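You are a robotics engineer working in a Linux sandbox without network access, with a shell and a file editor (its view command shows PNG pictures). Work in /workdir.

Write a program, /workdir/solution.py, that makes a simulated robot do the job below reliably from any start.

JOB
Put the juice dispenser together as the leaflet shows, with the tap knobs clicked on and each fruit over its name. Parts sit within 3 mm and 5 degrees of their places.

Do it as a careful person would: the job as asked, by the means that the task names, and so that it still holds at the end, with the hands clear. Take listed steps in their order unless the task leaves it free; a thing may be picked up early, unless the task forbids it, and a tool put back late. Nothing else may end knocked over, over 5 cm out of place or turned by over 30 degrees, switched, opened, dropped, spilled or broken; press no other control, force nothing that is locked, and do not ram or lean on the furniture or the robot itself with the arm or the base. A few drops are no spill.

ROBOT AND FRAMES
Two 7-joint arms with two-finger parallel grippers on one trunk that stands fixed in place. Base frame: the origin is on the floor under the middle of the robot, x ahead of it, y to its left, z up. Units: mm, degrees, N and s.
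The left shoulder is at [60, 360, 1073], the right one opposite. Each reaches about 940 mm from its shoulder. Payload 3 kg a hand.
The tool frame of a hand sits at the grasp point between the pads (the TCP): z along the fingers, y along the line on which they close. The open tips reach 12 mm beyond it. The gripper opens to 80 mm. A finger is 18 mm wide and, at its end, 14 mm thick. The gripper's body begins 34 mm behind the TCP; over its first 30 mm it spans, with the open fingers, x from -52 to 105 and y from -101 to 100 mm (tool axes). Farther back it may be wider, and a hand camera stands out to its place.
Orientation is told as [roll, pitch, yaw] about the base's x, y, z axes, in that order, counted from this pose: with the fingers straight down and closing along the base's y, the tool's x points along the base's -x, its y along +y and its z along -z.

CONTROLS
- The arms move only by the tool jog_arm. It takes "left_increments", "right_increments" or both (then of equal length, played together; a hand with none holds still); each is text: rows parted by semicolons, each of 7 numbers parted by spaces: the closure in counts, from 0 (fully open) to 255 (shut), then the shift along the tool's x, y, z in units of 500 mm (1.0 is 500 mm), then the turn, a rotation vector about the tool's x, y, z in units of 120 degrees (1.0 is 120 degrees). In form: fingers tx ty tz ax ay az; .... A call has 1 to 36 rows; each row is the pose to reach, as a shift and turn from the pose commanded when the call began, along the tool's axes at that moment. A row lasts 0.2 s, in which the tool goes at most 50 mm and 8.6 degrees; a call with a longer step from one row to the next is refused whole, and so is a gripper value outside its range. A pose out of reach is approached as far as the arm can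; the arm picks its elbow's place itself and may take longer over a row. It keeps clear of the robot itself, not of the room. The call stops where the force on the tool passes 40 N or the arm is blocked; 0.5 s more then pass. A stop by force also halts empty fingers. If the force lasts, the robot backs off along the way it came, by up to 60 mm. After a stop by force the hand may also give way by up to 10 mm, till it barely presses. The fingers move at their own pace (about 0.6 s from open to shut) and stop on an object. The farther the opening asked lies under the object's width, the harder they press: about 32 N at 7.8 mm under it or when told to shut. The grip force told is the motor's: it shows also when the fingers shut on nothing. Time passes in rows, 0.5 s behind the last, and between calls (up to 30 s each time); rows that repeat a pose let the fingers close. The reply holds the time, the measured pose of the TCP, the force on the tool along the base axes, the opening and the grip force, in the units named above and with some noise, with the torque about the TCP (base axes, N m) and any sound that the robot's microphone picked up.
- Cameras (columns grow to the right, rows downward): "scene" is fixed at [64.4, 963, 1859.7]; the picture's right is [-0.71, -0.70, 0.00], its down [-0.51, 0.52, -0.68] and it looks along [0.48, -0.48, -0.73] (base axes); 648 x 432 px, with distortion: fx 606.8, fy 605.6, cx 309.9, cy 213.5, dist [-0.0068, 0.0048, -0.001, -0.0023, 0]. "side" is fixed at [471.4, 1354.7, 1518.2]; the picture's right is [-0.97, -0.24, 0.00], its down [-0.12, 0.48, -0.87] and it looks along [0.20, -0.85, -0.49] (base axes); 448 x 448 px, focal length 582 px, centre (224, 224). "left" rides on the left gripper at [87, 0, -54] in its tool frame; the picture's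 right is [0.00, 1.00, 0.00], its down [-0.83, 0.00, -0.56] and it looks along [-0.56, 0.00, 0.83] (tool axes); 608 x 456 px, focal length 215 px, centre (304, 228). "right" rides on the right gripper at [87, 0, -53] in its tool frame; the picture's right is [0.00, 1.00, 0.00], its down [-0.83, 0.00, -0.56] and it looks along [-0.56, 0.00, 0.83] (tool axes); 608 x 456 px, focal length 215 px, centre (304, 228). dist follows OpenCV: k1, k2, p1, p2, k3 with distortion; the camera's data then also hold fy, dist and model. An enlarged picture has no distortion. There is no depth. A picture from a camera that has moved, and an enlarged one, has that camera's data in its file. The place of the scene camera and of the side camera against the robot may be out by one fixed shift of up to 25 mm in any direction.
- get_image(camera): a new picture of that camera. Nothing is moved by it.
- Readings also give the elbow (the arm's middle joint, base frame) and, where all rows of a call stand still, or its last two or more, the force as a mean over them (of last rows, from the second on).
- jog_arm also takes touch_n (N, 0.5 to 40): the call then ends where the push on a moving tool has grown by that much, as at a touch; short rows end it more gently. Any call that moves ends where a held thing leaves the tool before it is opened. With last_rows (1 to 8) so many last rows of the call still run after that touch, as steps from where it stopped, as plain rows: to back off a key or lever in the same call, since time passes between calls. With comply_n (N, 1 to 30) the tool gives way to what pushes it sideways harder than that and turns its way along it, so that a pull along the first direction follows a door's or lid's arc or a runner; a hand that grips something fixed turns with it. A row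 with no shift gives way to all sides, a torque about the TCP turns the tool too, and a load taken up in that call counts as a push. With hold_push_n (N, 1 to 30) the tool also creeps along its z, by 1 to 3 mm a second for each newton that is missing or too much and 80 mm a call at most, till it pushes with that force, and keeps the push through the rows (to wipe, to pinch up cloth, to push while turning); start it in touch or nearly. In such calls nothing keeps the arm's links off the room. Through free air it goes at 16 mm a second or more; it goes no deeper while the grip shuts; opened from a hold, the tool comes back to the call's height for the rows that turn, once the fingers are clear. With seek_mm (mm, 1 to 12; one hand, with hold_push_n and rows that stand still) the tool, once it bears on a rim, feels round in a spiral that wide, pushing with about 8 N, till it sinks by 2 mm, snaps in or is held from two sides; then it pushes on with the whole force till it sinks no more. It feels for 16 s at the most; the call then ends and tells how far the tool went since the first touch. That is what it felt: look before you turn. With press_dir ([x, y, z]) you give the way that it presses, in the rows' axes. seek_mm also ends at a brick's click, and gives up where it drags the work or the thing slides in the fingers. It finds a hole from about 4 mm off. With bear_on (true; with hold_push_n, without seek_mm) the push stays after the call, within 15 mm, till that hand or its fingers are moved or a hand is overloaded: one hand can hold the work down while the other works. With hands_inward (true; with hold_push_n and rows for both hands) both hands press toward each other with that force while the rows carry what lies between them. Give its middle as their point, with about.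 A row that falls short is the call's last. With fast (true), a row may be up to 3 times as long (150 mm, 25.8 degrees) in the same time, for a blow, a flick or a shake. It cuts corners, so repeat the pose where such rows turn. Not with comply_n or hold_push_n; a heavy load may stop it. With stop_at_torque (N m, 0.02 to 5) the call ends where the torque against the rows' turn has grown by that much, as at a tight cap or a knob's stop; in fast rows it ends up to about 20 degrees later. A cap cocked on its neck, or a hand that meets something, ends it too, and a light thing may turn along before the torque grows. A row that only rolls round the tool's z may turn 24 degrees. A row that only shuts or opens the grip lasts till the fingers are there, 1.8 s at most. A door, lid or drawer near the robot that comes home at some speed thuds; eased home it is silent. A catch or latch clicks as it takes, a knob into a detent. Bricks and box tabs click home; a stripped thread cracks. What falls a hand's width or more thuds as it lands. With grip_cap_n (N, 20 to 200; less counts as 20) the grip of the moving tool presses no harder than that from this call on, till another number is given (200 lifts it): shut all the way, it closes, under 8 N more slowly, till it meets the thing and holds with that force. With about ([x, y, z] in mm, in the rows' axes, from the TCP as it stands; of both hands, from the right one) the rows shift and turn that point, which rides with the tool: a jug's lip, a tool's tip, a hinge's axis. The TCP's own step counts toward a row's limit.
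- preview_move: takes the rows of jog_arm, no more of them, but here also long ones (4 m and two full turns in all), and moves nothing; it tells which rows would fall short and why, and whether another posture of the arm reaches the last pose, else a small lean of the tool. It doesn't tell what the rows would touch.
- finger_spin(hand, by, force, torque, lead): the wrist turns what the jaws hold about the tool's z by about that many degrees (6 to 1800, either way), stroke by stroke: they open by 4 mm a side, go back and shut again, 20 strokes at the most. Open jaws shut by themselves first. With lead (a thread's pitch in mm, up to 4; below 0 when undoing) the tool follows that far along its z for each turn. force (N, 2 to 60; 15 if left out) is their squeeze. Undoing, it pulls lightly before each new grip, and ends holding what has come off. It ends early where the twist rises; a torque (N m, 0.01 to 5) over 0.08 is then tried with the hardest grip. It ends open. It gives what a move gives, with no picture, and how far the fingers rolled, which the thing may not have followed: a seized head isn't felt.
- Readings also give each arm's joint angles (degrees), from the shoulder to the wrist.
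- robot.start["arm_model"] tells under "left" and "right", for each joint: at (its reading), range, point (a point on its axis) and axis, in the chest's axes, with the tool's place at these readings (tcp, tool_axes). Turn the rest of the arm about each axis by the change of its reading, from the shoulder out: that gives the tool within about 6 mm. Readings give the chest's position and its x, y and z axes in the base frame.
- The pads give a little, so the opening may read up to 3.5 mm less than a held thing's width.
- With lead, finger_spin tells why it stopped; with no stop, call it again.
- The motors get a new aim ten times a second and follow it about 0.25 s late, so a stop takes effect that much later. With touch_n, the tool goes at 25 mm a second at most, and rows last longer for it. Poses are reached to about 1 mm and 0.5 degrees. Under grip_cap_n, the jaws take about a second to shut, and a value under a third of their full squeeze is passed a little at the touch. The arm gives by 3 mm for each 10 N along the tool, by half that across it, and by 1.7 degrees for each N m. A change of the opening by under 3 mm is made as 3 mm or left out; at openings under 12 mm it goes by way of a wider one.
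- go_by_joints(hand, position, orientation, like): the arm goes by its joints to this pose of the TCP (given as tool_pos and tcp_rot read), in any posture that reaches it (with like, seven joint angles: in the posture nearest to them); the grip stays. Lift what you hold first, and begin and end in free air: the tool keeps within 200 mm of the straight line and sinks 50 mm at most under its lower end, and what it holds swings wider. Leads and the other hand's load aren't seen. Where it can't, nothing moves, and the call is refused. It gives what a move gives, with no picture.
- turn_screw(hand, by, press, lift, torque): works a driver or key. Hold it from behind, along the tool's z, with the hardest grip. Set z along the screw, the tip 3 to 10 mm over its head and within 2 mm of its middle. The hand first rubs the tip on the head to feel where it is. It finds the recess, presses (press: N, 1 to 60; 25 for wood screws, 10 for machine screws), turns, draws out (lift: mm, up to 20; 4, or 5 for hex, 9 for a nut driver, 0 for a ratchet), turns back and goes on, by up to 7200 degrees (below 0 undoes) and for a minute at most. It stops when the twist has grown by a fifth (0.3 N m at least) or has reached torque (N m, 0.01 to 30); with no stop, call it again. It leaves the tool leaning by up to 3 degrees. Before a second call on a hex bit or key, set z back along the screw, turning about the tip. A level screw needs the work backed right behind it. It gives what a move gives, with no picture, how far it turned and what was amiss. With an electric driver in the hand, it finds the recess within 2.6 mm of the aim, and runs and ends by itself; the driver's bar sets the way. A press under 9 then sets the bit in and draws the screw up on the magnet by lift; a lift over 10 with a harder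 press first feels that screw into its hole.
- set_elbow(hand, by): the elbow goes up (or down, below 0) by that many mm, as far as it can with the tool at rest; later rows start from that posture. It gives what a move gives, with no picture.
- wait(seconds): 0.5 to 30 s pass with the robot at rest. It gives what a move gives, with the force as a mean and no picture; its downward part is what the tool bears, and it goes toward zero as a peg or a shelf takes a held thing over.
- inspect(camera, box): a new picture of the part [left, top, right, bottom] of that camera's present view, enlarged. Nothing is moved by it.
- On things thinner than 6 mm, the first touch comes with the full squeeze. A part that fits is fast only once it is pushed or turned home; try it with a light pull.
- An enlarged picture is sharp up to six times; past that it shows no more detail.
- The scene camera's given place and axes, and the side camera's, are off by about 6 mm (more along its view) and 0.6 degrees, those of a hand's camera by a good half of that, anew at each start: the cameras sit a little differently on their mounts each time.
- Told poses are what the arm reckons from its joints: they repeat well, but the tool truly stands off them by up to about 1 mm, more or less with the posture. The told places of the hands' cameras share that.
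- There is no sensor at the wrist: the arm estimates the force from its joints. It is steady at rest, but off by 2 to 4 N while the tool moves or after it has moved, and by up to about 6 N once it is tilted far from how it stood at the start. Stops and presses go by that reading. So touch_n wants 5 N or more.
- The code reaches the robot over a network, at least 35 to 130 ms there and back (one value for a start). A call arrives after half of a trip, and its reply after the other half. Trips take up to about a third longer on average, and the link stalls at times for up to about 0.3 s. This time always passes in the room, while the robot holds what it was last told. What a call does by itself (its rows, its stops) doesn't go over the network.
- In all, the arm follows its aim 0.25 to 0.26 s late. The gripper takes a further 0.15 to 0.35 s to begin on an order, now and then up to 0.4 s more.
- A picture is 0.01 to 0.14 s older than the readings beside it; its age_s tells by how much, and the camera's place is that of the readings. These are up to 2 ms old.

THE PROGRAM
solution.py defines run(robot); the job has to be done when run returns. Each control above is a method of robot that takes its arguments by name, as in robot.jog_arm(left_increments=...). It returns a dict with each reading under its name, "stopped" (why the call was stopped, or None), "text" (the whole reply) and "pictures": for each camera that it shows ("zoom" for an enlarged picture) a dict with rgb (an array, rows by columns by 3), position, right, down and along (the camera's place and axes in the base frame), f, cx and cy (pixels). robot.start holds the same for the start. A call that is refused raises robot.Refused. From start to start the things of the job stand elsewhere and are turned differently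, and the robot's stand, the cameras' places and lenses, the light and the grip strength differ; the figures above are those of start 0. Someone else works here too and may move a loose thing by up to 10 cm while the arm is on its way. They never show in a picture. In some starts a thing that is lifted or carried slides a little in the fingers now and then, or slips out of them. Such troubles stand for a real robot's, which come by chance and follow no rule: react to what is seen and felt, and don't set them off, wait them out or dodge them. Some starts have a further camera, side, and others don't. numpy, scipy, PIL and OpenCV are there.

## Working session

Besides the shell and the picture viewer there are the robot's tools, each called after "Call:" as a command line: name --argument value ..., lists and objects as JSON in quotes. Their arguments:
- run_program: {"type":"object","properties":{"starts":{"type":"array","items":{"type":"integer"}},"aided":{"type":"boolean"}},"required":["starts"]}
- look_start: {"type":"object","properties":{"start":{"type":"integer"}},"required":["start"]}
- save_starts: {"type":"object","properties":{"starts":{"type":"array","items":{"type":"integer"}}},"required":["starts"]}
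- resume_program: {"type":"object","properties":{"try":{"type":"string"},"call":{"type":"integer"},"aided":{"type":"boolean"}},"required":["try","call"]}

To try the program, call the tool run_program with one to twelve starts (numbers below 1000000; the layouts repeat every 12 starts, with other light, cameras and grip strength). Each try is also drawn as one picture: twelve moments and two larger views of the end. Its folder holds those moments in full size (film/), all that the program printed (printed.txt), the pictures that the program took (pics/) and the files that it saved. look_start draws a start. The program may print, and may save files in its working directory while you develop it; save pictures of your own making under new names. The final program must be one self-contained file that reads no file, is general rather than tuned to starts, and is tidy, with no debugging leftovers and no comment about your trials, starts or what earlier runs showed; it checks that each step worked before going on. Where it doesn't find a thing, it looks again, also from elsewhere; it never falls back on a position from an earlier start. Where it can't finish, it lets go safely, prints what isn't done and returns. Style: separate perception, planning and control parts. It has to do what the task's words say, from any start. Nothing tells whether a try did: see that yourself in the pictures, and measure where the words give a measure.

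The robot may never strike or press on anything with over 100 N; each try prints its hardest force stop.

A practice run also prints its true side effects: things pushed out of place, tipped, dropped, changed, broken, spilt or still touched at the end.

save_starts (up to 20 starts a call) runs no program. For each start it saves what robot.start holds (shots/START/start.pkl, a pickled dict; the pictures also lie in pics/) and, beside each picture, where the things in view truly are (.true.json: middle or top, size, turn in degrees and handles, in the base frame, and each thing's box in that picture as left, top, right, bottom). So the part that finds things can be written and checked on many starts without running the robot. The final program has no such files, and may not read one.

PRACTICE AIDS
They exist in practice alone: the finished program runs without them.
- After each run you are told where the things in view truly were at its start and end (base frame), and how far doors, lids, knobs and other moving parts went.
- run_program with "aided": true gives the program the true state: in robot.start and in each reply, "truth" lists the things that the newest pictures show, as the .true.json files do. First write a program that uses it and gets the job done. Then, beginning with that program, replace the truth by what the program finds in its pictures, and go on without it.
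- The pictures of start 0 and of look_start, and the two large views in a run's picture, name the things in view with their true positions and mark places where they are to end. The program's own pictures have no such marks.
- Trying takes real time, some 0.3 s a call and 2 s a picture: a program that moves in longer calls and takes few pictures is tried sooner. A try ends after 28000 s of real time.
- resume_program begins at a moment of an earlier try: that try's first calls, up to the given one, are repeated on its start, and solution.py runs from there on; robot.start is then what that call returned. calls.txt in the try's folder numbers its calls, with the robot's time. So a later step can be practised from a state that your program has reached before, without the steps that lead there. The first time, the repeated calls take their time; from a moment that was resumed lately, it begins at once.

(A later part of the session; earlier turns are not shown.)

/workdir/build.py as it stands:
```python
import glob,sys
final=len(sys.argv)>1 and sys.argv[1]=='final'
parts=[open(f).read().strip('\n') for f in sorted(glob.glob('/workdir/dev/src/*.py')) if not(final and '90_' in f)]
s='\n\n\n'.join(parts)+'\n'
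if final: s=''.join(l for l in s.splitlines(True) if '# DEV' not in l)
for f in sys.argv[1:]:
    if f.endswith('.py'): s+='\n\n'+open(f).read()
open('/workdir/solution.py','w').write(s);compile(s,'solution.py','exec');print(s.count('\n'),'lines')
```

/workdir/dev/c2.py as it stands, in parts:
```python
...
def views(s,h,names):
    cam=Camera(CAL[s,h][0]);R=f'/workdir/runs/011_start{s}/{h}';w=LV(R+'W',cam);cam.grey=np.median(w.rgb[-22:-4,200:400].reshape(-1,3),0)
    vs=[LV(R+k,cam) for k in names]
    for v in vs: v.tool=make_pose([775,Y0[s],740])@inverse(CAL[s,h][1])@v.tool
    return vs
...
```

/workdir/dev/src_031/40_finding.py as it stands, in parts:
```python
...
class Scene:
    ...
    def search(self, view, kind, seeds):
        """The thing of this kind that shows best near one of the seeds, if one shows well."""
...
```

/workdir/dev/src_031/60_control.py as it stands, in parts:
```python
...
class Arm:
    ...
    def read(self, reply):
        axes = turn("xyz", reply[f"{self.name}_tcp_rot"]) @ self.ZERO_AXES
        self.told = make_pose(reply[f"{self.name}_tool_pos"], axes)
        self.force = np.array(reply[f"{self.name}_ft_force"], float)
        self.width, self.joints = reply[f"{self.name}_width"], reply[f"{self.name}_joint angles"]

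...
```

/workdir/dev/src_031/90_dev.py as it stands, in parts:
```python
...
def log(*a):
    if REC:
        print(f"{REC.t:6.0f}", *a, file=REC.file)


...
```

```bash
cd /workdir && cat dev/src/50_planning.py
```

```text
# ======================================================================================
# Planning. A stance is the tool's x, y, z, heading, lean and roll: the camera lies toward the
# heading, and the fingers lean that way. The heading is not wrapped, as the wrist has stops.
# ======================================================================================

FLIP = np.diag([1.0, -1.0, -1.0])
LEANS = (-40, -30, -20, -10, 0, 12, 22, 30, 38, 44, 50, 58, 64)
HEADING_STEP = 15
PLAY_COSTS = ((7.0, 0.0), (4.0, 1.0))
SURVEY_SPOTS = [[(55, 340), (-110, 340)], [(-110, 500), (55, 480), (-130, 220), (80, 220), (-130, 60)],
                [(0, 60), (230, 300), (230, 80)]]
FARTHEST_LOOKOUT, SEARCH_HEIGHT = 80, 440
STOPOVER_AREA = lattice(np.arange(-170, 41, 15), np.arange(210, 461, 15), [0])
UPPER_ARM, FOREARM, FOREARM_KINK = 326.6, 392.8, 12.1
EASY_STRETCH, FULL_STRETCH = 660.0, 708.0
REST_JOINTS = [-25, 15, 0, 98, 0, 66]


def shoulder(side):
    return np.array([60.0, 360.0 * side, 1073.0])


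def tool_pose(stance):
    return make_pose(stance[:3], turn("ZYX", [stance[3], -stance[4], stance[5]]) @ FLIP)


def stance_of(pose, side):
    heading, pitch, roll = Rotation.from_matrix(pose[:3, :3] @ FLIP).as_euler("ZYX", degrees=True)
    midway = azimuth(pose[:3, 3] - shoulder(side)) + 135 * side
    return np.r_[pose[:3, 3], midway + wrap(heading - midway), -pitch, roll]


def raised(stance, height):
    return stance + [0, 0, height, 0, 0, 0]


def wrist_of(pose, side):
    """Where the wrist joint is, and the way from the last link's axis to it."""
    along = pose[:3, 2]
    link = pose[:3, 3] - 207 * along
    way = unit(np.cross(along, np.cross(shoulder(side) - link, along)))
    return link + 88 * way, way


def stretch(stance, side):
    return np.linalg.norm(wrist_of(tool_pose(stance), side)[0] - shoulder(side))


def strain(stance, side):
    """How awkward a stance is for an arm; infinite if it is out of reach."""
    pose = tool_pose(stance)
    wrist, way = wrist_of(pose, side)
    outward = wrist - shoulder(side)
    length = np.linalg.norm(outward)
    if length > FULL_STRETCH or abs(stance[4]) > 65 or abs(stance[5]) > 25:
        return np.inf
    heading = side * (stance[3] - azimuth(stance[:3] - shoulder(side)))
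    twist = abs(heading - 135 + wrap(side * azimuth(way @ pose[:3, :3]) - heading + 180))
    droop = np.degrees(np.arccos((length ** 2 + FOREARM ** 2 - UPPER_ARM ** 2) / (2 * length * FOREARM)))
    bend = angle_between(pose[:3, 2], outward) - droop - FOREARM_KINK
    swing = 90 - angle_between(np.cross(pose[:3, 2], outward), UP)
    if twist > 153 or bend < -24:
        return np.inf
    excesses = [(length - EASY_STRETCH) / 25, (twist - 138) / 12, (5 - bend) / 15,
                abs(swing) / (16 + max(bend, 0) / 2), abs(stance[5]) / 10]
    return (np.maximum(excesses, 0) ** 2).sum()


def drawn_in(stance, side, limit):
    """The stance moved toward the shoulder until the arm is stretched no farther than the limit."""
    stance = np.array(stance, float)
    while stretch(stance, side) > limit:
        stance[:2] += 5 * unit(shoulder(side)[:2] - stance[:2])
    return stance


def lookout(eye, heading, lean, side):
    """The stance that puts the hand's camera at the eye point, or as near to it as is easy."""
    stance = np.r_[0, 0, 0, heading, lean, 0]
    return drawn_in(np.r_[eye - to_world(tool_pose(stance), NOMINAL_MOUNT[:3, 3]), stance[3:]], side, 690)


def viewpoints(base, spot):
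    """Three points high over a spot, on its side away from the dispenser."""
    x, y, _ = to_local(base, spot)
    away = base[:3, :3] @ unit(np.array([x - 75, y - np.clip(y, -110, 110), 0]))
    return [spot + SEARCH_HEIGHT * UP + reach * turn("z", angle) @ away
            for reach, angle in ((40, 0), (150, 55), (150, -55))]


def rest_stance(stance, side):
    return np.array([650, 635 * side, 1080, side * np.clip(side * stance[3], 45, 200), 0, 0])


@lru_cache(maxsize=None)
def hand_points(opening):
    return np.vstack([solid.skin(4 if solid.high[2] > -30 else 7 if solid.high[2] > -65 else 14)
                      for solid in hand_shape(opening).solids])


class Relief:
    """The heights of all that stands on the table: what a hand must clear on its way up and down."""

    CELL, CELLS = 1.5, 1100
    ROOM_COSTS = ((18, 0.0), (10, 0.4), (6, 1.2), (3, 3.0), (1, 7.0))
    TRAVEL_COSTS = ((24, 0), (12, 30), (6, 70))
    HEADROOM, WRIST_RADIUS = 16, 66

    def __init__(self, scene, without=()):
        self.corner = scene.base[:2, 3] - self.CELL * self.CELLS / 2
        self.heights = np.full((self.CELLS, self.CELLS), scene.table, np.float32)
        for thing in scene.things + scene.unseen:
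            if thing not in without:
                points = to_world(thing.pose, thing.kind.shape.skin(1.4))
                np.maximum.at(self.heights, self.cells(points), points[:, 2])
        self.maps = {}

    def cells(self, points):
        return tuple(np.clip((points[:, :2] - self.corner) / self.CELL + 0.5, 0, self.CELLS - 1).astype(int).T)

    def widened(self, room):
        """The greatest height within room mm of each cell."""
        if room not in self.maps:
            disc = cv2.getStructuringElement(cv2.MORPH_ELLIPSE, (2 * round(room / self.CELL) + 1,) * 2)
            self.maps[room] = cv2.dilate(self.heights, disc)
        return self.maps[room]

    def surface(self, spot, spacing, overhang):
        """Points around a spot over which a thing may lie, if its middle can overhang its support that far."""
        points = spot + lattice(*[np.arange(-280, 280, spacing)] * 2, [0])
        low, high = (self.widened(room)[self.cells(points)] for room in (0, overhang))
        return np.vstack([np.c_[points[:, :2], low], np.c_[points[:, :2], high][high > low + 20]])

    def depth(self, points, room):
        """How far the points must rise to clear everything within room mm beside them."""
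        return (self.widened(room)[self.cells(points)] - points[:, 2]).max()

    def wrist_depth(self, pose, side):
        return self.depth(wrist_of(pose, side)[0][None], self.WRIST_RADIUS) + self.WRIST_RADIUS

    def crowding(self, pose, opening):
        """The cost of a tight passage straight down to this tool pose; infinite if there is none."""
        local = hand_points(opening)
        points, body = to_world(pose, local), local[:, 2:] < -20
        for room, cost in self.ROOM_COSTS:
            if self.depth(points - UP * body * min(room - 1, 5), room) < 0.3:
                return cost
        return np.inf

    def roomiest(self, spots, level):
        """A spot, toward the middle of those given, that lies well away from all that rises above a level."""
        room = self.CELL * cv2.distanceTransform((self.heights < level + 1).astype(np.uint8), cv2.DIST_L2, 5)
        merits = np.minimum(room[self.cells(spots)], 110) - 0.2 * np.linalg.norm(spots - spots.mean(0), axis=1)
        return spots[merits.argmax()]

    def route(self, start, end, side, load=None):
        """Stances that take a hand up, across and down again; a load is kept low where there is room."""
        points = np.vstack([hand_points(FULL_OPENING), hand_points(20)])
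        if load:
            points = np.vstack([hand_points(load.hold.opening(4)), to_world(load.grip, load.kind.shape.skin(6))])
        count = int(max(np.linalg.norm(end[:2] - start[:2]) / 24, np.linalg.norm(end[3:] - start[3:]) / 7.5)) + 1
        limit = max(685, stretch(start, side), stretch(end, side))
        stances = np.array([drawn_in(stance, side, limit) for stance in np.linspace(start, end, 3 * count + 1)])
        swept = [to_world(tool_pose(stance), points) for stance in stances]
        options = []
        for room, cost in self.TRAVEL_COSTS if load else self.TRAVEL_COSTS[:1]:
            levels = stances[:, 2] + [self.depth(places, room) + self.HEADROOM for places in swept]
            levels = np.maximum(maximum_filter1d(levels, 7)[::3], min(start[2], end[2]) if load else stances[::3, 2])
            levels[[0, -1]] = np.maximum(levels[[0, -1]], [start[2], end[2]])
            levels = np.minimum(np.maximum.accumulate(levels), np.maximum.accumulate(levels[::-1])[::-1])
            options.append((levels.max() + cost, levels))
        stances[::3, 2] = min(options, key=lambda option: option[0])[1]
        return [*stances[::3], end]


def jaws_at(pads, axes, width, floor):
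    """The tool pose that has the middle of its pads at a point, or as near to it as the floor allows."""
    lowest = floor + 1.5 + np.abs(axes[2]) @ [PAD_HALF_WIDTH, width / 2 + 20, PAD_HALF_WIDTH]
    return make_pose([*pads[:2], max(pads[2], lowest)] - PAD_MIDDLE * axes[:, 2], axes)


def leaning(closing):
    """The tool's axes at each lean, for jaws that close along this direction."""
    ahead = unit(np.cross(UP, closing))
    return np.column_stack([ahead, closing, np.cross(ahead, closing)]) @ turn("y", np.array(LEANS)[:, None])


def grasps(kind, pose, hold):
    """Tool poses at which the jaws, closing about level, can take a thing that rests at this pose."""
    floor = kind.shape.heights(pose).min()
    if hold.spin is None:
        level = np.cross(pose[:3, 2], UP) @ pose[:3, :3] if tilt(pose) > 1 else [0, 1]
        spins = azimuth(level) + np.arange(0, 360, 180 if tilt(pose) % 160 > 20 else kind.period % 360 or HEADING_STEP)
    else:
        spins = hold.spin + np.array([0, 180])
    offsets = set(itertools.product((hold.aside, -hold.aside), (hold.along, -hold.along)))
    for frame in (pose @ make_pose(axes=turn("z", spin)) for spin in spins):
        for axes, offset in itertools.product(leaning(frame[:3, 0]), offsets) if abs(frame[2, 0]) < 0.25 else ():
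            pads = to_world(frame, [*offset, hold.tip + PAD_HALF_WIDTH * np.abs(pose[:3, 2] @ axes).sum()])
            yield jaws_at(pads, axes, hold.width, floor)


def snatches(shape, pose):
    """Rough holds with their tool poses, wherever level jaws meet two opposed spots near the top of a thing."""
    points = to_world(pose, shape.skin(1 + shape.span / 80))
    reach = 4 + shape.span / 3.5
    for yaw, ahead in itertools.product(range(0, 180, HEADING_STEP), np.linspace(-reach, reach, 5)):
        frame = make_pose(points.mean(0), turn("z", yaw)) @ make_pose([ahead, 0, 0])
        strip = to_local(frame, points)
        strip = strip[np.abs(strip[:, 0]) < PAD_HALF_WIDTH]
        if len(strip) < 20:
            continue
        strip = strip[strip[:, 2] > strip[:, 2].max() - 24]
        low, high = strip[:, 1].min(), strip[:, 1].max()
        near, far = strip[strip[:, 1] < low + 0.8, ::2], strip[strip[:, 1] > high - 0.8, ::2]
        skew = np.linalg.norm(near[:, None] - far, axis=2).min() / max(high - low, 1)
        off_pad, height = (near.mean(0) + far.mean(0)) / 2
        if 2 < high - low < FULL_OPENING - 8 and skew < 0.55 and abs(off_pad) < 6.5:
            hold = Hold(round(high - low), 0, cost=4 + 4 * skew + abs(ahead) / 12, rough=True)
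            pads = to_world(frame, [0, (low + high) / 2, height + 1])
            for axes in (*leaning(frame[:3, 1]), *leaning(-frame[:3, 1])):
                yield hold, jaws_at(pads, axes, hold.width, points[:, 2].min())


def placings(kind, grip, pose):
    """Tool poses that bring a part, held at the pose grip in the tool frame, to a pose or its like."""
    start = 0 if kind.period else 90 - azimuth(grip[1, :3])
    spins = turn("z", start + np.arange(0, 360, kind.period or HEADING_STEP)[:, None])
    tool = inverse(grip)
    heights = pose[2, :3] @ spins @ tool[:3, :3]
    for spin in spins[(np.abs(heights[:, 1]) < 0.25) & (heights[:, 2] < -0.1)]:
        yield pose @ make_pose(axes=spin) @ tool


def set_downs(kind, grip, pose):
    """Tool poses at which a part can be let go to come to rest at a pose, each with the angle that it rocks back by."""
    shape, floor = kind.shape, kind.shape.heights(pose).min()
    for tool, angle in itertools.product(placings(kind, grip, pose), (0, 12, -12, 24, -24, 36, -36)):
        rocked, farther = (shape.resting(tool @ make_pose(axes=turn("y", angle * k)) @ grip, floor) for k in (1, 2))
        release = rocked @ inverse(grip)
        if to_world(farther, shape.middle)[2] >= to_world(rocked, shape.middle)[2] and release[2, 2] < -0.4:
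            yield release, abs(angle)


def sidestep(pose, hold):
    """How far from their place the fingers must come down to get at the wall of a toppled part."""
    return np.r_[30 * pose[:2, 2] * (hold.aside > 0 and tilt(pose) > 45), 0]


def way_out(scene, thing):
    """How far to the front a part that lies under a tap must be drawn before it can be lifted."""
    points, depths = to_world(thing.pose, thing.kind.shape.skin(3)), [0]
    for bowl in scene.of(BOWL):
        x, y, z = (to_local(bowl.pose, points) - [*TAP_AXIS, 0]).T
        depths.extend(x[(np.abs(y) < 18) & (z < -40) & (x < 25) & bowl.fixed] + 19)
    return -max(depths) * scene.base[:3, 0]


def corner_first(tool, kind, seat):
    """Tool poses that lead a box into a loose, sharp-edged socket: by a corner, then a side, then all of it.

    The tool pose given is the one at the seat. Sideways strokes push the socket into line on the way.
    """
    corner = seat @ make_pose(kind.shape.low + kind.entry * UP)
    steps = [(2.5, 2.5, 4, 7, -4.5), (2.5, 2.5, -3, 7, -4.5), (-1.5, 2.5, -3, 7, -4.5), (-1.5, 2.5, -3, 7, 0),
             (2.5, 2.5, -3, 7, 0), (1.5, -2, -3, 7, 0), (1.5, -1.7, -4, 0, 0), (0, 0, -5, 0, 0)]
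    return [nudged(shifted(tool, kind.entry * UP), np.r_[step[:3], np.radians(step[3:]), 0], corner) for step in steps]


@dataclass(order=True)
class Access:
    """A stance at a part, how far the jaws may open there, and how awkward it is."""

    cost: float
    stance: np.ndarray = field(compare=False)
    opening: float = field(compare=False)

    def plus(self, cost):
        return replace(self, cost=self.cost + cost)


@dataclass(eq=False)
class Goal:
    """A pose to bring a part to: its seat, or a stopover with the cost of the onward way."""

    pose: np.ndarray
    onward: float = 0


@dataclass
class Move:
    """A way to take a part, held at the pose grip in the tool frame, to a goal."""

    side: int
    hold: Hold
    grip: np.ndarray
    pick: Access
    goal: Goal
    place: Access

    @property
    def cost(self):
        crossing = max(-self.side * self.pick.stance[1], -self.side * self.place.stance[1], 0) / 80
        return self.hold.cost + self.pick.cost + self.place.cost + self.goal.onward + crossing

    def is_like(self, other):
        change = np.abs(self.pick.stance - other.pick.stance)
        return self.side == other.side and self.hold == other.hold and np.all(change < [25, 25, 25, 20, 15, 15])


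def pose_key(pose):
    return *np.round(pose[:3, 3] + 0.01), *np.round(pose[:3, :2] * 50 + 0.01).ravel()


def handiest(options, stance):
    """The least awkward access for a hand that comes from this stance, or None."""
    return min((option.plus(((option.stance[3] - stance[3]) / 110) ** 2) for option in options
                if option.cost < np.inf), default=None)


class Planner:
    """Chooses how to take one thing and how to put it down."""

    FAIR_COST, STOPOVER_COST = 15.0, 4.0

    def __init__(self, scene, kind, without=()):
        self.scene, self.kind, self.relief = scene, kind, Relief(scene, without)
        self.rated, self.placed = {}, {}

    def access(self, pose, side, hold):
        """Rate a tool pose together with the way down to it."""
        key = side, hold.width, pose_key(pose)
        if key not in self.rated:
            stance, options = stance_of(pose, side), []
            cost = max(strain(stance, side), strain(raised(stance, 110), side))
            sunk = max(self.relief.wrist_depth(pose, side), 0)
            for play, extra in PLAY_COSTS if cost < np.inf and sunk < 15 else ():
                opening = hold.opening(play)
                options.append(Access(cost + sunk / 3 + extra + self.relief.crowding(pose, opening), stance, opening))
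            self.rated[key] = min(options, default=Access(np.inf, stance, 0))
        return self.rated[key]

    def twisting(self, pose, side, hold, seat):
        """Rate a tool pose at a seat together with the twist that the part gets there."""
        options = [self.access(spun(pose, seat[:3, 3], way * self.kind.twist), side, hold) for way in (0, 1, -1)]
        return replace(options[0], cost=np.mean([option.cost for option in options]))

    def picks(self, pose, rough=False):
        """The ways to take the thing at a pose, each as side, hold, grip and access."""
        kind, shape, poses, picks = self.kind, self.kind.shape, [pose], []
        if kind.two_way and tilt(pose) > 45:
            poses.append(nudged(pose, [0, 0, 0, 0, np.pi, 0], pose @ make_pose(shape.middle)))
        if rough:
            options = [(pose, hold, tool) for hold, tool in snatches(shape, pose)]
        else:
            options = [(pose, hold, tool) for pose in poses for hold in kind.holds for tool in grasps(kind, pose, hold)]
        for (pose, hold, tool), side in itertools.product(options, (1, -1)):
            pick = self.access(tool, side, hold)
            pick = replace(pick, cost=max(pick, self.access(shifted(tool, sidestep(pose, hold)), side, hold)).cost)
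            if pick.cost < np.inf:
                hand = to_world(tool, hand_points(pick.opening))
                lifts = range(0, 50, 8) if rough or tilt(pose) > 20 else [0]
                if all(shape.distance(to_local(pose, hand + lift * UP)).min() > 2.5 for lift in lifts):
                    pick = pick.plus(((pick.stance[4] - kind.lean) / 40) ** 2)
                    picks.append((side, hold, inverse(tool) @ pose, pick))
        return sorted(picks, key=lambda pick: pick[1].cost + pick[3].cost)[:16 if rough else None]

    def places(self, side, hold, grip, goal):
        """The accesses at which a hand with this grip can leave the thing at a goal."""
        key = side, hold, pose_key(grip), goal
        if key not in self.placed:
            if goal.onward:
                options = [self.access(tool, side, hold).plus(angle / 8)
                           for tool, angle in set_downs(self.kind, grip, goal.pose)
                           if not sidestep(goal.pose, hold).any()]
            else:
                options = [self.twisting(tool, side, hold, goal.pose) for tool in placings(self.kind, grip, goal.pose)]
            self.placed[key] = [option for option in options if option.cost < np.inf]
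        return self.placed[key]

    def moves(self, picks, goals):
        """The ways on from these picks to one of the goals, best first."""
        moves = [Move(side, hold, grip, pick, goal, handiest(self.places(side, hold, grip, goal), pick.stance))
                 for side, hold, grip, pick in picks for goal in goals if goal.onward or not hold.rough]
        return sorted((move for move in moves if move.place), key=lambda move: move.cost)

    def stopovers(self, rests):
        """These rests at a free spot on either side, squared to the arm, where the thing can be taken anew."""
        for side in (1, -1):
            spot = self.relief.roomiest(to_world(self.scene.base, STOPOVER_AREA * [1, side, 1]), self.scene.table)
            for rest, yaw in itertools.product(rests, range(0, 360, 90)):
                yield make_pose(spot, turn("z", azimuth(spot - shoulder(side)) + yaw)) @ rest

    def removals(self, pose, picks):
        """The moves that take the thing, as it lies, to a free spot."""
        shape = self.kind.shape
        rest = shape.resting(shifted(pose, -to_world(pose, shape.middle)), 0)
        return self.moves(picks, [Goal(stop, self.FAIR_COST) for stop in self.stopovers([rest])])

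    def plan(self, pose, seat):
        """The first moves of the ways from a pose to the seat, best first; stopovers serve to turn a part over."""
        picks, goals = self.picks(pose), [Goal(seat)]
        moves = self.moves(picks, goals)
        if moves and moves[0].cost < self.FAIR_COST:
            return moves
        picks += self.picks(pose, rough=True)
        stops = [(stop, self.picks(stop)) for stop in self.stopovers(self.kind.rests) if picks]
        for level in (2, 3, 4):
            onward = [(stop, self.moves(picks_there, goals)) for stop, picks_there in stops]
            goals[1:] = [Goal(stop, ways[0].cost + self.STOPOVER_COST) for stop, ways in onward if ways]
            moves = self.moves(picks, goals)
            if moves and moves[0].cost < level * self.FAIR_COST:
                break
        return moves or self.removals(pose, picks)


def hindrances(scene, thing):
    """The loose neighbours that keep the hands from a thing; first those whose removal would be enough."""
    def distance(other):
        return other.kind.shape.distance(to_local(other.pose, [thing.middle]))[0]

    def freed_by(others):
        planner = Planner(scene, thing.kind, [thing, *others])
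        return bool(planner.picks(thing.pose) or planner.picks(thing.pose, rough=True))

    near = [other for other in scene.things if other is not thing and not other.fixed and other.kind.holds
            and (other.fallen or not other.kind.stand) and distance(other) < 120]
    return sorted(near, key=lambda other: (not freed_by([other]), distance(other))) if freed_by(near) else []
```

```bash
cd /workdir && python3 - <<'E'
import pickle,numpy as np
f=open('runs/030_start3/views.pkl','rb');k=0;last={}
while True:
    try:d=pickle.load(f)
    except EOFError:break
    for t in d['truth'] or []:
        c=t['centre']
        if c[2]>900 and abs(c[1]-172)<15 and abs(c[0]-765)<30 and t['name'].split()[-1] in('bowl','lid','topper'):
            v=(tuple(c),t['yaw'])
            if last.get(t['name'])!=v: print(k,t['name'],v);last[t['name']]=v
    k+=1
E
grep -n -E "base |=====" runs/030_start3/log.txt | tail -32 | cut -c1-100 | tr '\n' ';'; grep -E "base " runs/030_start3/log.txt
```

```text
139 dispenser bowl ((752.0, 178.0, 932.0), -109.0)
167 dispenser bowl ((750.0, 170.0, 969.0), -91.0)
168 dispenser bowl ((750.0, 171.0, 932.0), -90.0)
533 bowl lid ((775.0, 171.0, 1034.0), -108.0)
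534 bowl lid ((775.0, 171.0, 1033.0), -124.0)
535 bowl lid ((774.0, 171.0, 1004.0), -124.0)
549 mango topper ((775.0, 171.0, 1073.0), -149.0)
550 mango topper ((775.0, 170.0, 1073.0), -149.0)
551 dispenser bowl ((751.0, 171.0, 932.0), -91.0)
551 bowl lid ((774.0, 170.0, 1004.0), -131.0)
551 mango topper ((775.0, 169.0, 1032.0), -148.0)
582 dispenser bowl ((751.0, 171.0, 932.0), -92.0)
582 bowl lid ((776.0, 170.0, 1004.0), -132.0)
582 mango topper ((777.0, 169.0, 1032.0), -149.0)
609:   807 ===== bearing -1;743:   893 ===== bearing -1;777:   964 ===== bowl 1;906:  1050 ===== bowl 1;928:  1093 ===== bowl -1;952:  1135 ===== paddle 1;1007:  1172 ===== paddle 1;1061:  1270 ===== paddle 1;1065:  1318 ===== paddle 1;1155:  1416 ===== paddle 1;1179:  1471 ===== paddle -1;1235:  1509 ===== paddle -1;1278:  1576 ===== paddle -1;1320:  1641 ===== paddle -1;1363:  1700 ===== paddle -1;1445:  1810 ===== paddle -1;1530:  1933 ===== paddle -1;1552:  1986 ===== piston 1;1941:  2177 ===== piston -1;2148:  2304 ===== piston -1;2292:  2406 ===== piston -1;2324:  2474 ===== knob -1;2353:  2508 ===== lid 1;2383:  2553 ===== lid -1;2412:  2598 ===== mango 1;2435:  2634 ===== mango 1;2467:  2704 ===== lime -1;2494:  2744 ===== lime -1;2614:  2892 ===== lime -1;2626:  2916 ===== lime -1;2677:  2966 ===== lime -1;2727:  3015 ===== lime -1;    30 base 1 [774.3   98.81 739.69] -0.23 [189.6  180.95 172.46]
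    30 base -1 [774.64  99.25 739.51] 0.07 [175.65 166.06 156.76]
```

```bash
cd /workdir && awk '/=====/{k=$3; print} (k=="bearing"||k=="seal") && /move|push|regrip|above|in hand|grip/' runs/032_start53/log.txt | sed -E 's/ +/ /g' | cut -c1-120 | awk '/=====/{k=$3} k=="bearing"||k=="seal"' | head -90; grep -h " base " runs/028_*/log.txt | sed -E 's/ +/ /g' | cut -c1-45 | paste - -
```

```text
 262 ===== seal 1
 272 move 1 [601. 481. 756. 45. 12.] [45. 12.] 0.7 0 0 69.5
 287 grip 40.5 [ -2. 34. -10. 129. -12. 7. -133.]
 295 in hand d[ 0.1 -0. -0.4] r[ 0. -0.1 0. ] | truth [ 0.5 -0.3 0.1] tilt 0 yaw -68.0
 297 above [ 21. 38. -6. 84. -10. 52. -112.] | truth [-0.1 -0.4 -0.8] tilt 1 yaw -67.0
 297 push [773. 172.2 939.6] [-0. 0. 0.] 51.0
 298 push [773.3 172.8 934.7] [ 1. 0. -0.] 54.3
 300 push [773. 172.4 930. ] [-0. -0. -1.] 54.3
 301 push [773.5 171.4 926.4] [ 2. -1. 2.] 54.3
 303 push [773.5 171.3 922.3] [ 2. -0. 3.] 54.3
 304 push [773.7 171.3 918.6] [ 2. -1. 3.] 54.3
 306 push [773.5 171.8 915.1] [ 2. -1. 4.] 54.3
 308 push [773.5 171.6 912. ] [ 2. -2. 3.] 54.3
 309 push [773.5 171.6 912. ] [ 1. -1. 5.] 54.3
 311 push [773.5 171.4 911. ] [ 0. -1. 7.] 54.3
 311 push [773.5 171.4 911. ] [ 0. -1. 7.] 54.3
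 315 ===== seal 1
 315 regrip [774. 171. 887. 75. 50. -0.] 7.4 69.5 25.3
 326 grip 54.6 [ 40. 55. -23. 69. -32. 72. -66.]
 326 push [774.1 171. 912.1] [-1. -0. -0.] 54.6
 327 push [774.3 170.8 908.2] [ 2. -2. 1.] 54.6
 329 push [774.2 170.7 903.3] [ 1. -1. 2.] 54.6
 330 push [774.4 170.8 898.7] [ 2. -2. 1.] 54.6
 332 push [774.2 170.9 894.6] [ 3. -1. 2.] 54.6
 333 push [774.3 170.9 890.3] [ 4. -2. -0.] 54.6
 335 push [774.6 170.7 887.2] [ 1. -1. 4.] 54.6
 336 push [774.6 170.6 887.1] [-2. 1. 11.] 54.6
 336 push [774.6 170.6 887.1] [-2. 1. 11.] 54.6
 338 push [774.6 170.7 887.1] [-3. 3. 21.] 54.6
 340 push [774.6 170.7 887.1] [-7. 3. 25.] 54.6
 344 ===== seal -1
 352 move -1 [ 590. -265. 757. -60. 22.] [15. 22.] 2.3 0 0 69.5
 366 grip 40.5 [-10. 35. 21. 124. -70. 34. -50.]
 374 in hand d[-0. -0. 0.1] r[0. 0.2 0.2] | truth [-0.5 0.1 0.3] tilt 0 yaw -11.0
 377 above [ 0. 57. 45. 72. -54. 50. -140.] | truth [-0.9 -0.4 -1.8] tilt 2 yaw -10.0
 377 push [773.6 29.4 940.2] [1. 0. 0.] 54.3
 379 push [774.2 29. 935. ] [ 1. 1. -2.] 54.3
 381 push [773.5 29.2 930.4] [ 2. 1. -1.] 54.3
 382 push [774.1 28.7 926.5] [ 2. -1. 2.] 54.3
 384 push [774.3 28.7 922.7] [ 2. -0. 4.] 54.3
 385 push [774.2 28.6 919.7] [ 3. -1. 3.] 54.3
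 387 push [774.4 28.3 916.2] [ 2. -1. 3.] 54.3
 388 push [774.2 28.4 912.8] [ 2. -2. 3.] 54.3
 390 push [774.2 28.5 912.8] [ 2. -3. 6.] 54.3
 392 push [774.3 28.6 912.5] [ 2. -2. 7.] 54.3
 392 push [774.3 28.6 912.5] [ 2. -2. 7.] 54.3
 393 push [774.4 28.9 912. ] [ 2. -3. 8.] 54.3
 397 ===== seal -1
 397 regrip [773. 28. 887. 30. 38. -0.] 7.4 69.5 24.6
 407 grip 54.6 [ -4. 56. 40. 83. -67. 22. -142.]
 407 push [773.5 27.9 912.2] [ 2. 1. -0.] 54.6
 409 push [773.3 28. 909.5] [3. 0. 5.] 54.6
 410 push [773.3 27.7 906. ] [ 1. -1. 4.] 54.6
 412 push [773.2 27.9 903. ] [ 1. -2. 2.] 54.6
 414 push [773.2 27.8 899.3] [-1. -2. 3.] 54.6
 415 push [773.4 27.9 896. ] [ 0. -2. 3.] 54.6
 417 push [773.5 28. 892.2] [ 2. -1. 4.] 54.6
 418 push [773.3 27.8 888.9] [2. 1. 3.] 54.6
 420 push [773.5 28.1 886.6] [4. 0. 6.] 54.6
 421 push [773.5 28.1 886.5] [1. 0. 8.] 54.6
 421 push [773.5 28.1 886.5] [1. 0. 8.] 54.6
 423 push [773.4 28. 886.5] [-0. -1. 16.] 54.6
 424 push [773.4 28. 886.5] [-1. -2. 22.] 54.6
 429 ===== bearing 1
 441 move 1 [595. 569. 756. 30. 12.] [15. 12.] 1.3 0 0 27.5
 452 grip 12.6 [ -11. 36. -7. 126. 14. 6. -180.]
 460 in hand d[-0. 0. -0.2] r[ 0. -0.1 0. ] | truth [-0.1 -0.1 -0.4] tilt 0 yaw -113.0
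 462 above [ 28. 35. -15. 89. 3. 46. -150.] | truth [-0.1 0.6 0.2] tilt 0 yaw -113.0
 464 push [773.2 171.9 946.5] [ 3. -2. -1.] 12.3
 466 push [772.8 171.9 945.2] [-1. -1. 6.] 12.3
 468 push [772.8 172. 943.5] [-3. -0. 7.] 12.3
 471 push [772.8 171.9 942.3] [-1. -0. 4.] 12.3
 473 push [772.8 172. 940.8] [ 1. -0. 7.] 12.3
 476 push [772.8 171.8 939.4] [0. 0. 6.] 12.3
 478 push [773. 172. 937.5] [ 3. -2. 6.] 12.3
 480 push [772.9 171.9 936. ] [ 1. -2. 7.] 12.3
 480 push [772.9 171.9 936. ] [ 1. -2. 7.] 12.3
 482 push [772.9 171.9 936. ] [-1. 0. 14.] 12.3
 483 push [772.9 171.8 936. ] [-5. 1. 21.] 12.3
 488 ===== bearing -1
 495 move -1 [ 610. -323. 757. 0. 22.] [15. 22.] 3.3 0 0 27.5
 510 grip 12.9 [ 13. 36. -14. 133. -35. -13. -142.]
 518 in hand d[-0. -0. 0.1] r[ 0. -0. 0.] | truth [-0.4 -0.7 -0.3] tilt 0 yaw -63.0
 521 above [ 18. 46. 15. 75. -24. 41. -152.] | truth [-0.9 -0.4 0.2] tilt 0 yaw -63.0
 522 push [773.6 28.5 948.4] [ 1. 1. -3.] 12.9
 525 push [773.2 28.5 948.5] [ 1. -3. 4.] 12.3
 527 push [773.5 28.5 946.7] [ 1. -3. 7.] 12.3
 530 push [773.4 28.5 945.5] [ 1. -4. 6.] 12.3
 532 push [773.3 28.5 944.2] [ 2. -2. 8.] 12.3
 534 push [773.4 28.5 943.1] [ 1. -3. 8.] 12.3
 32 base 1 [775.06 99.63 739.63] -0.22 [159.2	 32 base -1 [774.84 99.84 740.34] 0.03 [149.7
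 31 base 1 [774.23 -0.54 739.36] -0.18 [165.4	 31 base -1 [775.02 -0.87 740.01] -0.01 [178.
 32 base 1 [774.66 -0.77 739.75] -0.12 [149.3	 32 base -1 [774.75 -0.29 739.53] 0.06 [160.4
 30 base 1 [774.85 99.24 739.86] -0.14 [196.2	 30 base -1 [774.93 99.47 740. ] -0.07 [199.4
 30 base 1 [774.61 -1.07 741.08] -0.23 [153.5	 30 base -1 [774.52 -0.53 740.05] -0.1 [179.1
 32 base 1 [774.55 100.5 739.43] 0.04 [154.28	 32 base -1 [774.58 100.69 739.7 ] 0.25 [159.
 33 base 1 [774.27 99.04 739.51] -0.21 [180.6	 33 base -1 [774.95 99.32 740.22] -0.08 [170.
 33 base 1 [774.49 198.43 740.05] -0.23 [146.	 33 base -1 [774.95 199.82 739.99] 0.02 [180.
 30 base 1 [774.82 100.84 739.39] 0.06 [193.9	 30 base -1 [774.01 100.42 739.6 ] 0.17 [182.
 31 base 1 [774. 99.98 739.13] -0.11 [164.8 1	 31 base -1 [774.22 100.36 739.7 ] 0.14 [171.
 31 base 1 [774.46 -1.36 739.7 ] -0.21 [165.8	 31 base -1 [775.02 -0.08 739.76] 0.11 [155.6
 32 base 1 [774.37 99.74 739.39] -0.13 [177.9	 32 base -1 [775.3 99.32 739.84] 0.12 [181.76
```

```bash
cd /workdir && cat > dev/fe.py <<'E'
# felt post offsets against the true errors of bowl and lid
import glob,re,pickle,sys,numpy as np
def vec(s): return np.array([float(x) for x in s.split()])
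rows=[]
for r in sorted(sum((glob.glob(f'runs/{n}_*') for n in sys.argv[1:]),[])):
    try: L=open(r+'/log.txt').read().split('\n')
    except: continue
    V=[];f=open(r+'/views.pkl','rb')
    while True:
        try: d=pickle.load(f);d.pop('picture');V.append(d)
        except Exception: break
    base=next((d['things'][0][1] for d in V if d['things']),None)
    if base is None: continue
    y0=round(base[1,3]/100)*100
    felt={};err={};k=None;idx=0;grip=None;push=None
    for l in L:
        m=re.search(r'===== (.*) (-?1)$',l)
        if m: k,st=m[1],int(m[2]);grip=None
        m=re.search(r' # (\d+)',l)
        if m: idx=int(m[1])
        m=re.search(r'in hand d\[(.*?)\]',l)
        if m and V[idx]['held']: grip=V[idx]['tool'][:3,:3]@(V[idx]['held'][1][:3,3]+vec(m[1]))
        m=re.search(r'push \[(.*?)\]',l)
        if m: push=vec(m[1])
        if 'left d' in l and 'None' not in l:
            seat=base@[0,72*st,0,1]
            if k=='bearing' and grip is not None: felt[st]=(push+grip-seat[:3])[:2]
            m=re.search(r'truth \[(.*?)\]',l)
            if m and k in('bowl','lid','mango'): err[k,st]=vec(m[1])[:2]+seat[:2]-[775,y0+72*st]
    for st in felt:
        if ('lid',st) in err and ('bowl',st) in err:
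            e=np.r_[felt[st],err['bowl',st],err['lid',st]];rows.append(e);print(r[5:],st,np.round(e,1),np.round(err.get(('mango',st),[]),1))
A=np.array(rows);A=A[np.abs(A).max(1)<4]
print(len(A),'mean',A.mean(0).round(2),'sd',A.std(0).round(2));print(np.corrcoef(A.T).round(2)[:2])
print('after',(A[:,2:4]+A[:,:2]).mean(0).round(2),(A[:,2:4]+A[:,:2]).std(0).round(2),(A[:,4:]+A[:,:2]).mean(0).round(2),(A[:,4:]+A[:,:2]).std(0).round(2))
E
python3 dev/fe.py 021 022 023 024 025 027 029 030 032 | tail -45
```

```text
022_start15 -1 [ 0.1 -0.1 -0.   0.   1.   2. ] []
022_start16 1 [ 1.3 -0.7  1.   0.1  0.  -0. ] [ 0. -1.]
022_start16 -1 [ 1.7 -0.3 -0.  -0.9  1.  -1. ] []
022_start17 1 [ 1.2  0.9  0.  -0.1  0.  -2. ] [-1. -2.]
022_start17 -1 [ 0.1  0.8  1.  -0.1 -0.   0. ] []
022_start19 1 [ 1.  -0.3  0.   0.1  0.  -1. ] [ 0. -1.]
022_start19 -1 [ 0.7 -0.5 -0.  -0.9  2.  -1. ] []
022_start21 1 [ 0.9 -0.5  1.   0.   0.  -1. ] [0. 0.]
022_start21 -1 [ 0.4 -0.7  1.   0.   1.   1. ] []
024_start15 1 [ 0.8 -0.1  1.   0.   1.   0. ] [2. 0.]
024_start15 -1 [ 0.4 -0.6  0.  -1.   0.   0. ] []
024_start20 1 [ 1.  -0.3  1.   0.  -0.  -1. ] [ 2. -1.]
024_start20 -1 [-0.2 -0.4 -0.  -1.   1.   0. ] []
024_start22 1 [ 1.2  0.3 -0.  -0.1  1.  -1. ] [ 1. -1.]
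024_start22 -1 [ 0.8  0.5 -0.  -1.1  1.   1. ] []
025_start14 1 [ 0.3  0.2 -1.  -0.   0.  -1. ] [-1. -1.]
025_start19 -1 [ 0.8 -0.7  0.  -0.   0.  -0. ] []
025_start21 -1 [ 0.8  0.4 -0.  -0.9 -0.  -0. ] []
027_start13 1 [ 0.1 -1.  -1.   0.1 -1.  -1. ] [-1. -0.]
027_start14 1 [ 0.5 -0.2  1.  -0.   0.  -1. ] [ 0. -1.]
027_start15 1 [ 1.6  0.4 -0.1  0.   0.   0. ] [0. 0.]
027_start16 -1 [ 0.4 -0.8 -1.  -1.  -0.   1. ] []
027_start17 1 [ 0.2  0.3  0.  -1.   0.  -1. ] [ 0. -1.]
027_start17 -1 [ 0.4  0.7 -1.  -1.  -1.  -1. ] []
027_start19 1 [ 0.6  0.3  1.   0.1 -0.  -1. ] [-0. -0.]
027_start19 -1 [ 0.1 -0.8  8.  17.1  0.  -1. ] []
027_start21 1 [ 0.9 -0.3  1.   1.  -1.  -0. ] [-1. -1.]
027_start21 -1 [ 0.7  0.4 -0.  -1.  -1.  -0. ] []
030_start0 1 [ 0.4  1.1 -0.  -1.1  1.  -1. ] [-0.  0.]
030_start1 1 [ 1.1 -0.2  0.  -0.   0.  -0. ] []
030_start10 1 [ 0.8 -0.5 -1.   1.2 -1.  -0. ] [-1. -0.]
030_start10 -1 [-0.2 -1.  -0.   1.2 -0.   1. ] []
030_start2 1 [ 0.1 -0.4 -1.  -1.  -1.  -1. ] []
030_start3 1 [ 0.9  0.8 -1.  -1.1 -1.  -1. ] [-0. -3.]
030_start3 -1 [ 0.7 -0.1 -0.   0.9 -0.  -1. ] []
030_start6 1 [ 4.000e-01 -3.000e-01  7.500e+01  1.681e+02  1.060e+02  3.220e+02] []
030_start7 -1 [ 0.1 -0.2  0.   0.1  0.  -0. ] []
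032_start53 1 [ 0.1 -1.2  0.   0.1 -1.   1. ] [0. 1.]
032_start53 -1 [ 0.4 -0.2 -0.   0.1 -1.  -0. ] []
032_start58 1 [ 0.3 -0.5 -0.   1.1 -0.   0. ] [-1.  1.]
032_start58 -1 [ 0.6 -0.6  1.   0.1 -1.   1. ] []
46 mean [ 0.7  -0.08  0.13 -0.18  0.04 -0.28] sd [0.51 0.59 0.65 0.63 0.8  0.83]
[[ 1.    0.31  0.24 -0.05  0.03 -0.27]
 [ 0.31  1.   -0.   -0.31  0.13 -0.31]]
after [ 0.82 -0.26] [0.92 0.72] [ 0.74 -0.36] [0.97 0.86]
```

```bash
cd /workdir && cat > dev/fe2.py <<'E'
import glob,re,pickle,sys,numpy as np
def vec(s): return np.array([float(x) for x in s.split()])
rows=[]
for r in sorted(sum((glob.glob(f'runs/{n}_*') for n in sys.argv[1:]),[])):
    try: L=open(r+'/log.txt').read().split('\n')
    except: continue
    B=[(vec(m[1]),float(m[2])) for l in L for m in [re.search(r'base -?1 \[(.*?)\] (\S+)',l)] if m]
    if len(B)<2: continue
    b=(B[0][0]+B[1][0])[:2]/2;b-= [775+72*np.radians((B[0][1]+B[1][1])/2),round(b[1]/100)*100]
    k=None;lid=None
    for l in L:
        m=re.search(r'===== (.*) (-?1)$',l)
        if m: k,st=m[1],int(m[2])
        m=re.search(r'drift d\[(.*?)\]',l)
        if m: dr=vec(m[1])[:2]
        m=re.search(r' move (-?1) \[.*?\] \[(.*?)\]',l)
        if m: mv=m[1],vec(m[2])
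        t=re.search(r'truth \[(.*?)\]',l)
        if t: t=vec(t[1])[:2]+b
        if 'above' in l: ab=t
        if 'left d' in l and k=='lid' and st==1: lid=t
        if 'left d' in l and k=='mango' and t is not None and lid is not None and ab is not None:
            rows.append(np.r_[lid,dr,ab,ab-dr,t]);print(r[5:],mv[0],mv[1],np.round(rows[-1],1))
A=np.array(rows);print('lid drift above nominal final');print(A.mean(0).round(2),np.sqrt((A**2).mean(0)).round(2))
E
python3 dev/fe2.py 020 021 022 023 024 025 027 029 030 032 | tail -30
```

```text
Traceback (most recent call last):
  File "/workdir/dev/fe2.py", line 23, in <module>
    rows.append(np.r_[lid,dr,ab,ab-dr,t]);print(r[5:],mv[0],mv[1],np.round(rows[-1],1))
                                                      ^^
NameError: name 'mv' is not defined. Did you mean: 'm'?
```

```bash
cd /workdir && sed -i 's/k=None;lid=None/k=None;lid=None;mv=0,0/' dev/fe2.py && python3 dev/fe2.py 021 022 023 024 025 027 029 030 032 | tail -30
```

```text
022_start12 0 0 [ 0.  -0.   0.7  1.1  0.  -1.  -0.7 -2.1  0.  -0. ]
022_start13 0 0 [ 1.   0.   1.5  0.9  1.   1.  -0.5  0.1  1.   0. ]
022_start14 0 0 [ 1.  -2.   1.  -1.4  1.  -2.   0.  -0.6  1.  -1. ]
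022_start16 0 0 [ 0.1 -0.   1.4 -0.7  0.1 -1.  -1.3 -0.3  0.1 -1. ]
022_start17 0 0 [ 0.  -2.   0.4 -0.9  0.  -2.  -0.4 -1.1 -1.  -2. ]
022_start19 0 0 [ 0.  -1.   0.6 -1.   0.  -1.  -0.6 -0.   0.  -1. ]
022_start21 0 0 [ 0.  -1.   1.1  0.1  0.   1.  -1.1  0.9  0.   0. ]
024_start15 -1 [30. 44.] [ 1.   0.   2.2 -0.8  2.   0.  -0.2  0.8  2.   0. ]
024_start20 -1 [30. 44.] [-0.  -1.   1.4 -1.5  2.  -2.   0.6 -0.5  2.  -1. ]
024_start22 -1 [30. 30.] [ 1.  -1.   1.1 -0.3  1.  -1.  -0.1 -0.7  1.  -1. ]
025_start14 -1 [-150.  -63.] [ 0.  -1.   1.7  1.   0.  -0.  -1.7 -1.  -1.  -1. ]
027_start13 -1 [-150.  -53.] [-1.  -1.  -0.2 -0.2  0.  -1.   0.2 -0.8 -1.  -0. ]
027_start14 -1 [15. 38.] [ 0.  -1.   0.1 -0.2  0.  -1.  -0.1 -0.8  0.  -1. ]
027_start15 -1 [30. 44.] [ 0.1  0.   0.6 -0.5  0.1  1.  -0.5  1.5  0.1  0. ]
027_start17 -1 [30. 44.] [ 0.  -1.   0.   0.1  0.  -1.   0.  -1.1  0.  -1. ]
027_start19 1 [ 0. 38.] [-0.1 -1.   0.7 -0.1 -0.1  1.  -0.8  1.1 -0.1 -0. ]
027_start21 -1 [30. 44.] [-1.   0.  -0.  -0.2 -1.   0.  -1.   0.2 -1.  -1. ]
030_start0 1 [240. -52.] [ 1.  -1.   3.  -0.7 -0.  -1.  -3.  -0.3 -0.   0. ]
030_start10 -1 [-150.  -50.] [-1.  -0.   2.4  0.1  0.   1.  -2.4  0.9 -1.  -0. ]
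030_start3 -1 [30. 52.] [-1.  -1.  -0.3 -0.  -0.  -2.   0.3 -2.  -0.  -3. ]
032_start53 -1 [30. 44.] [-1.   1.   0.4 -0.   0.   1.  -0.4  1.   0.   1. ]
032_start58 -1 [30. 30.] [-0.   0.   0.3 -0.5 -1.   1.  -1.3  1.5 -1.   1. ]
lid drift above nominal final
[ 0.01 -0.64  0.91 -0.26  0.23 -0.41 -0.68 -0.15  0.05 -0.55] [0.67 0.95 1.25 0.72 0.77 1.18 1.09 1.03 0.88 1.04]
```

```bash
cd /workdir && python3 build.py final && cmp solution.py dev/solution_031.py && echo identical; ls runs | tail -4
```

```text
2280 lines
identical
031_start58
031_start59
032_start53
032_start58
```

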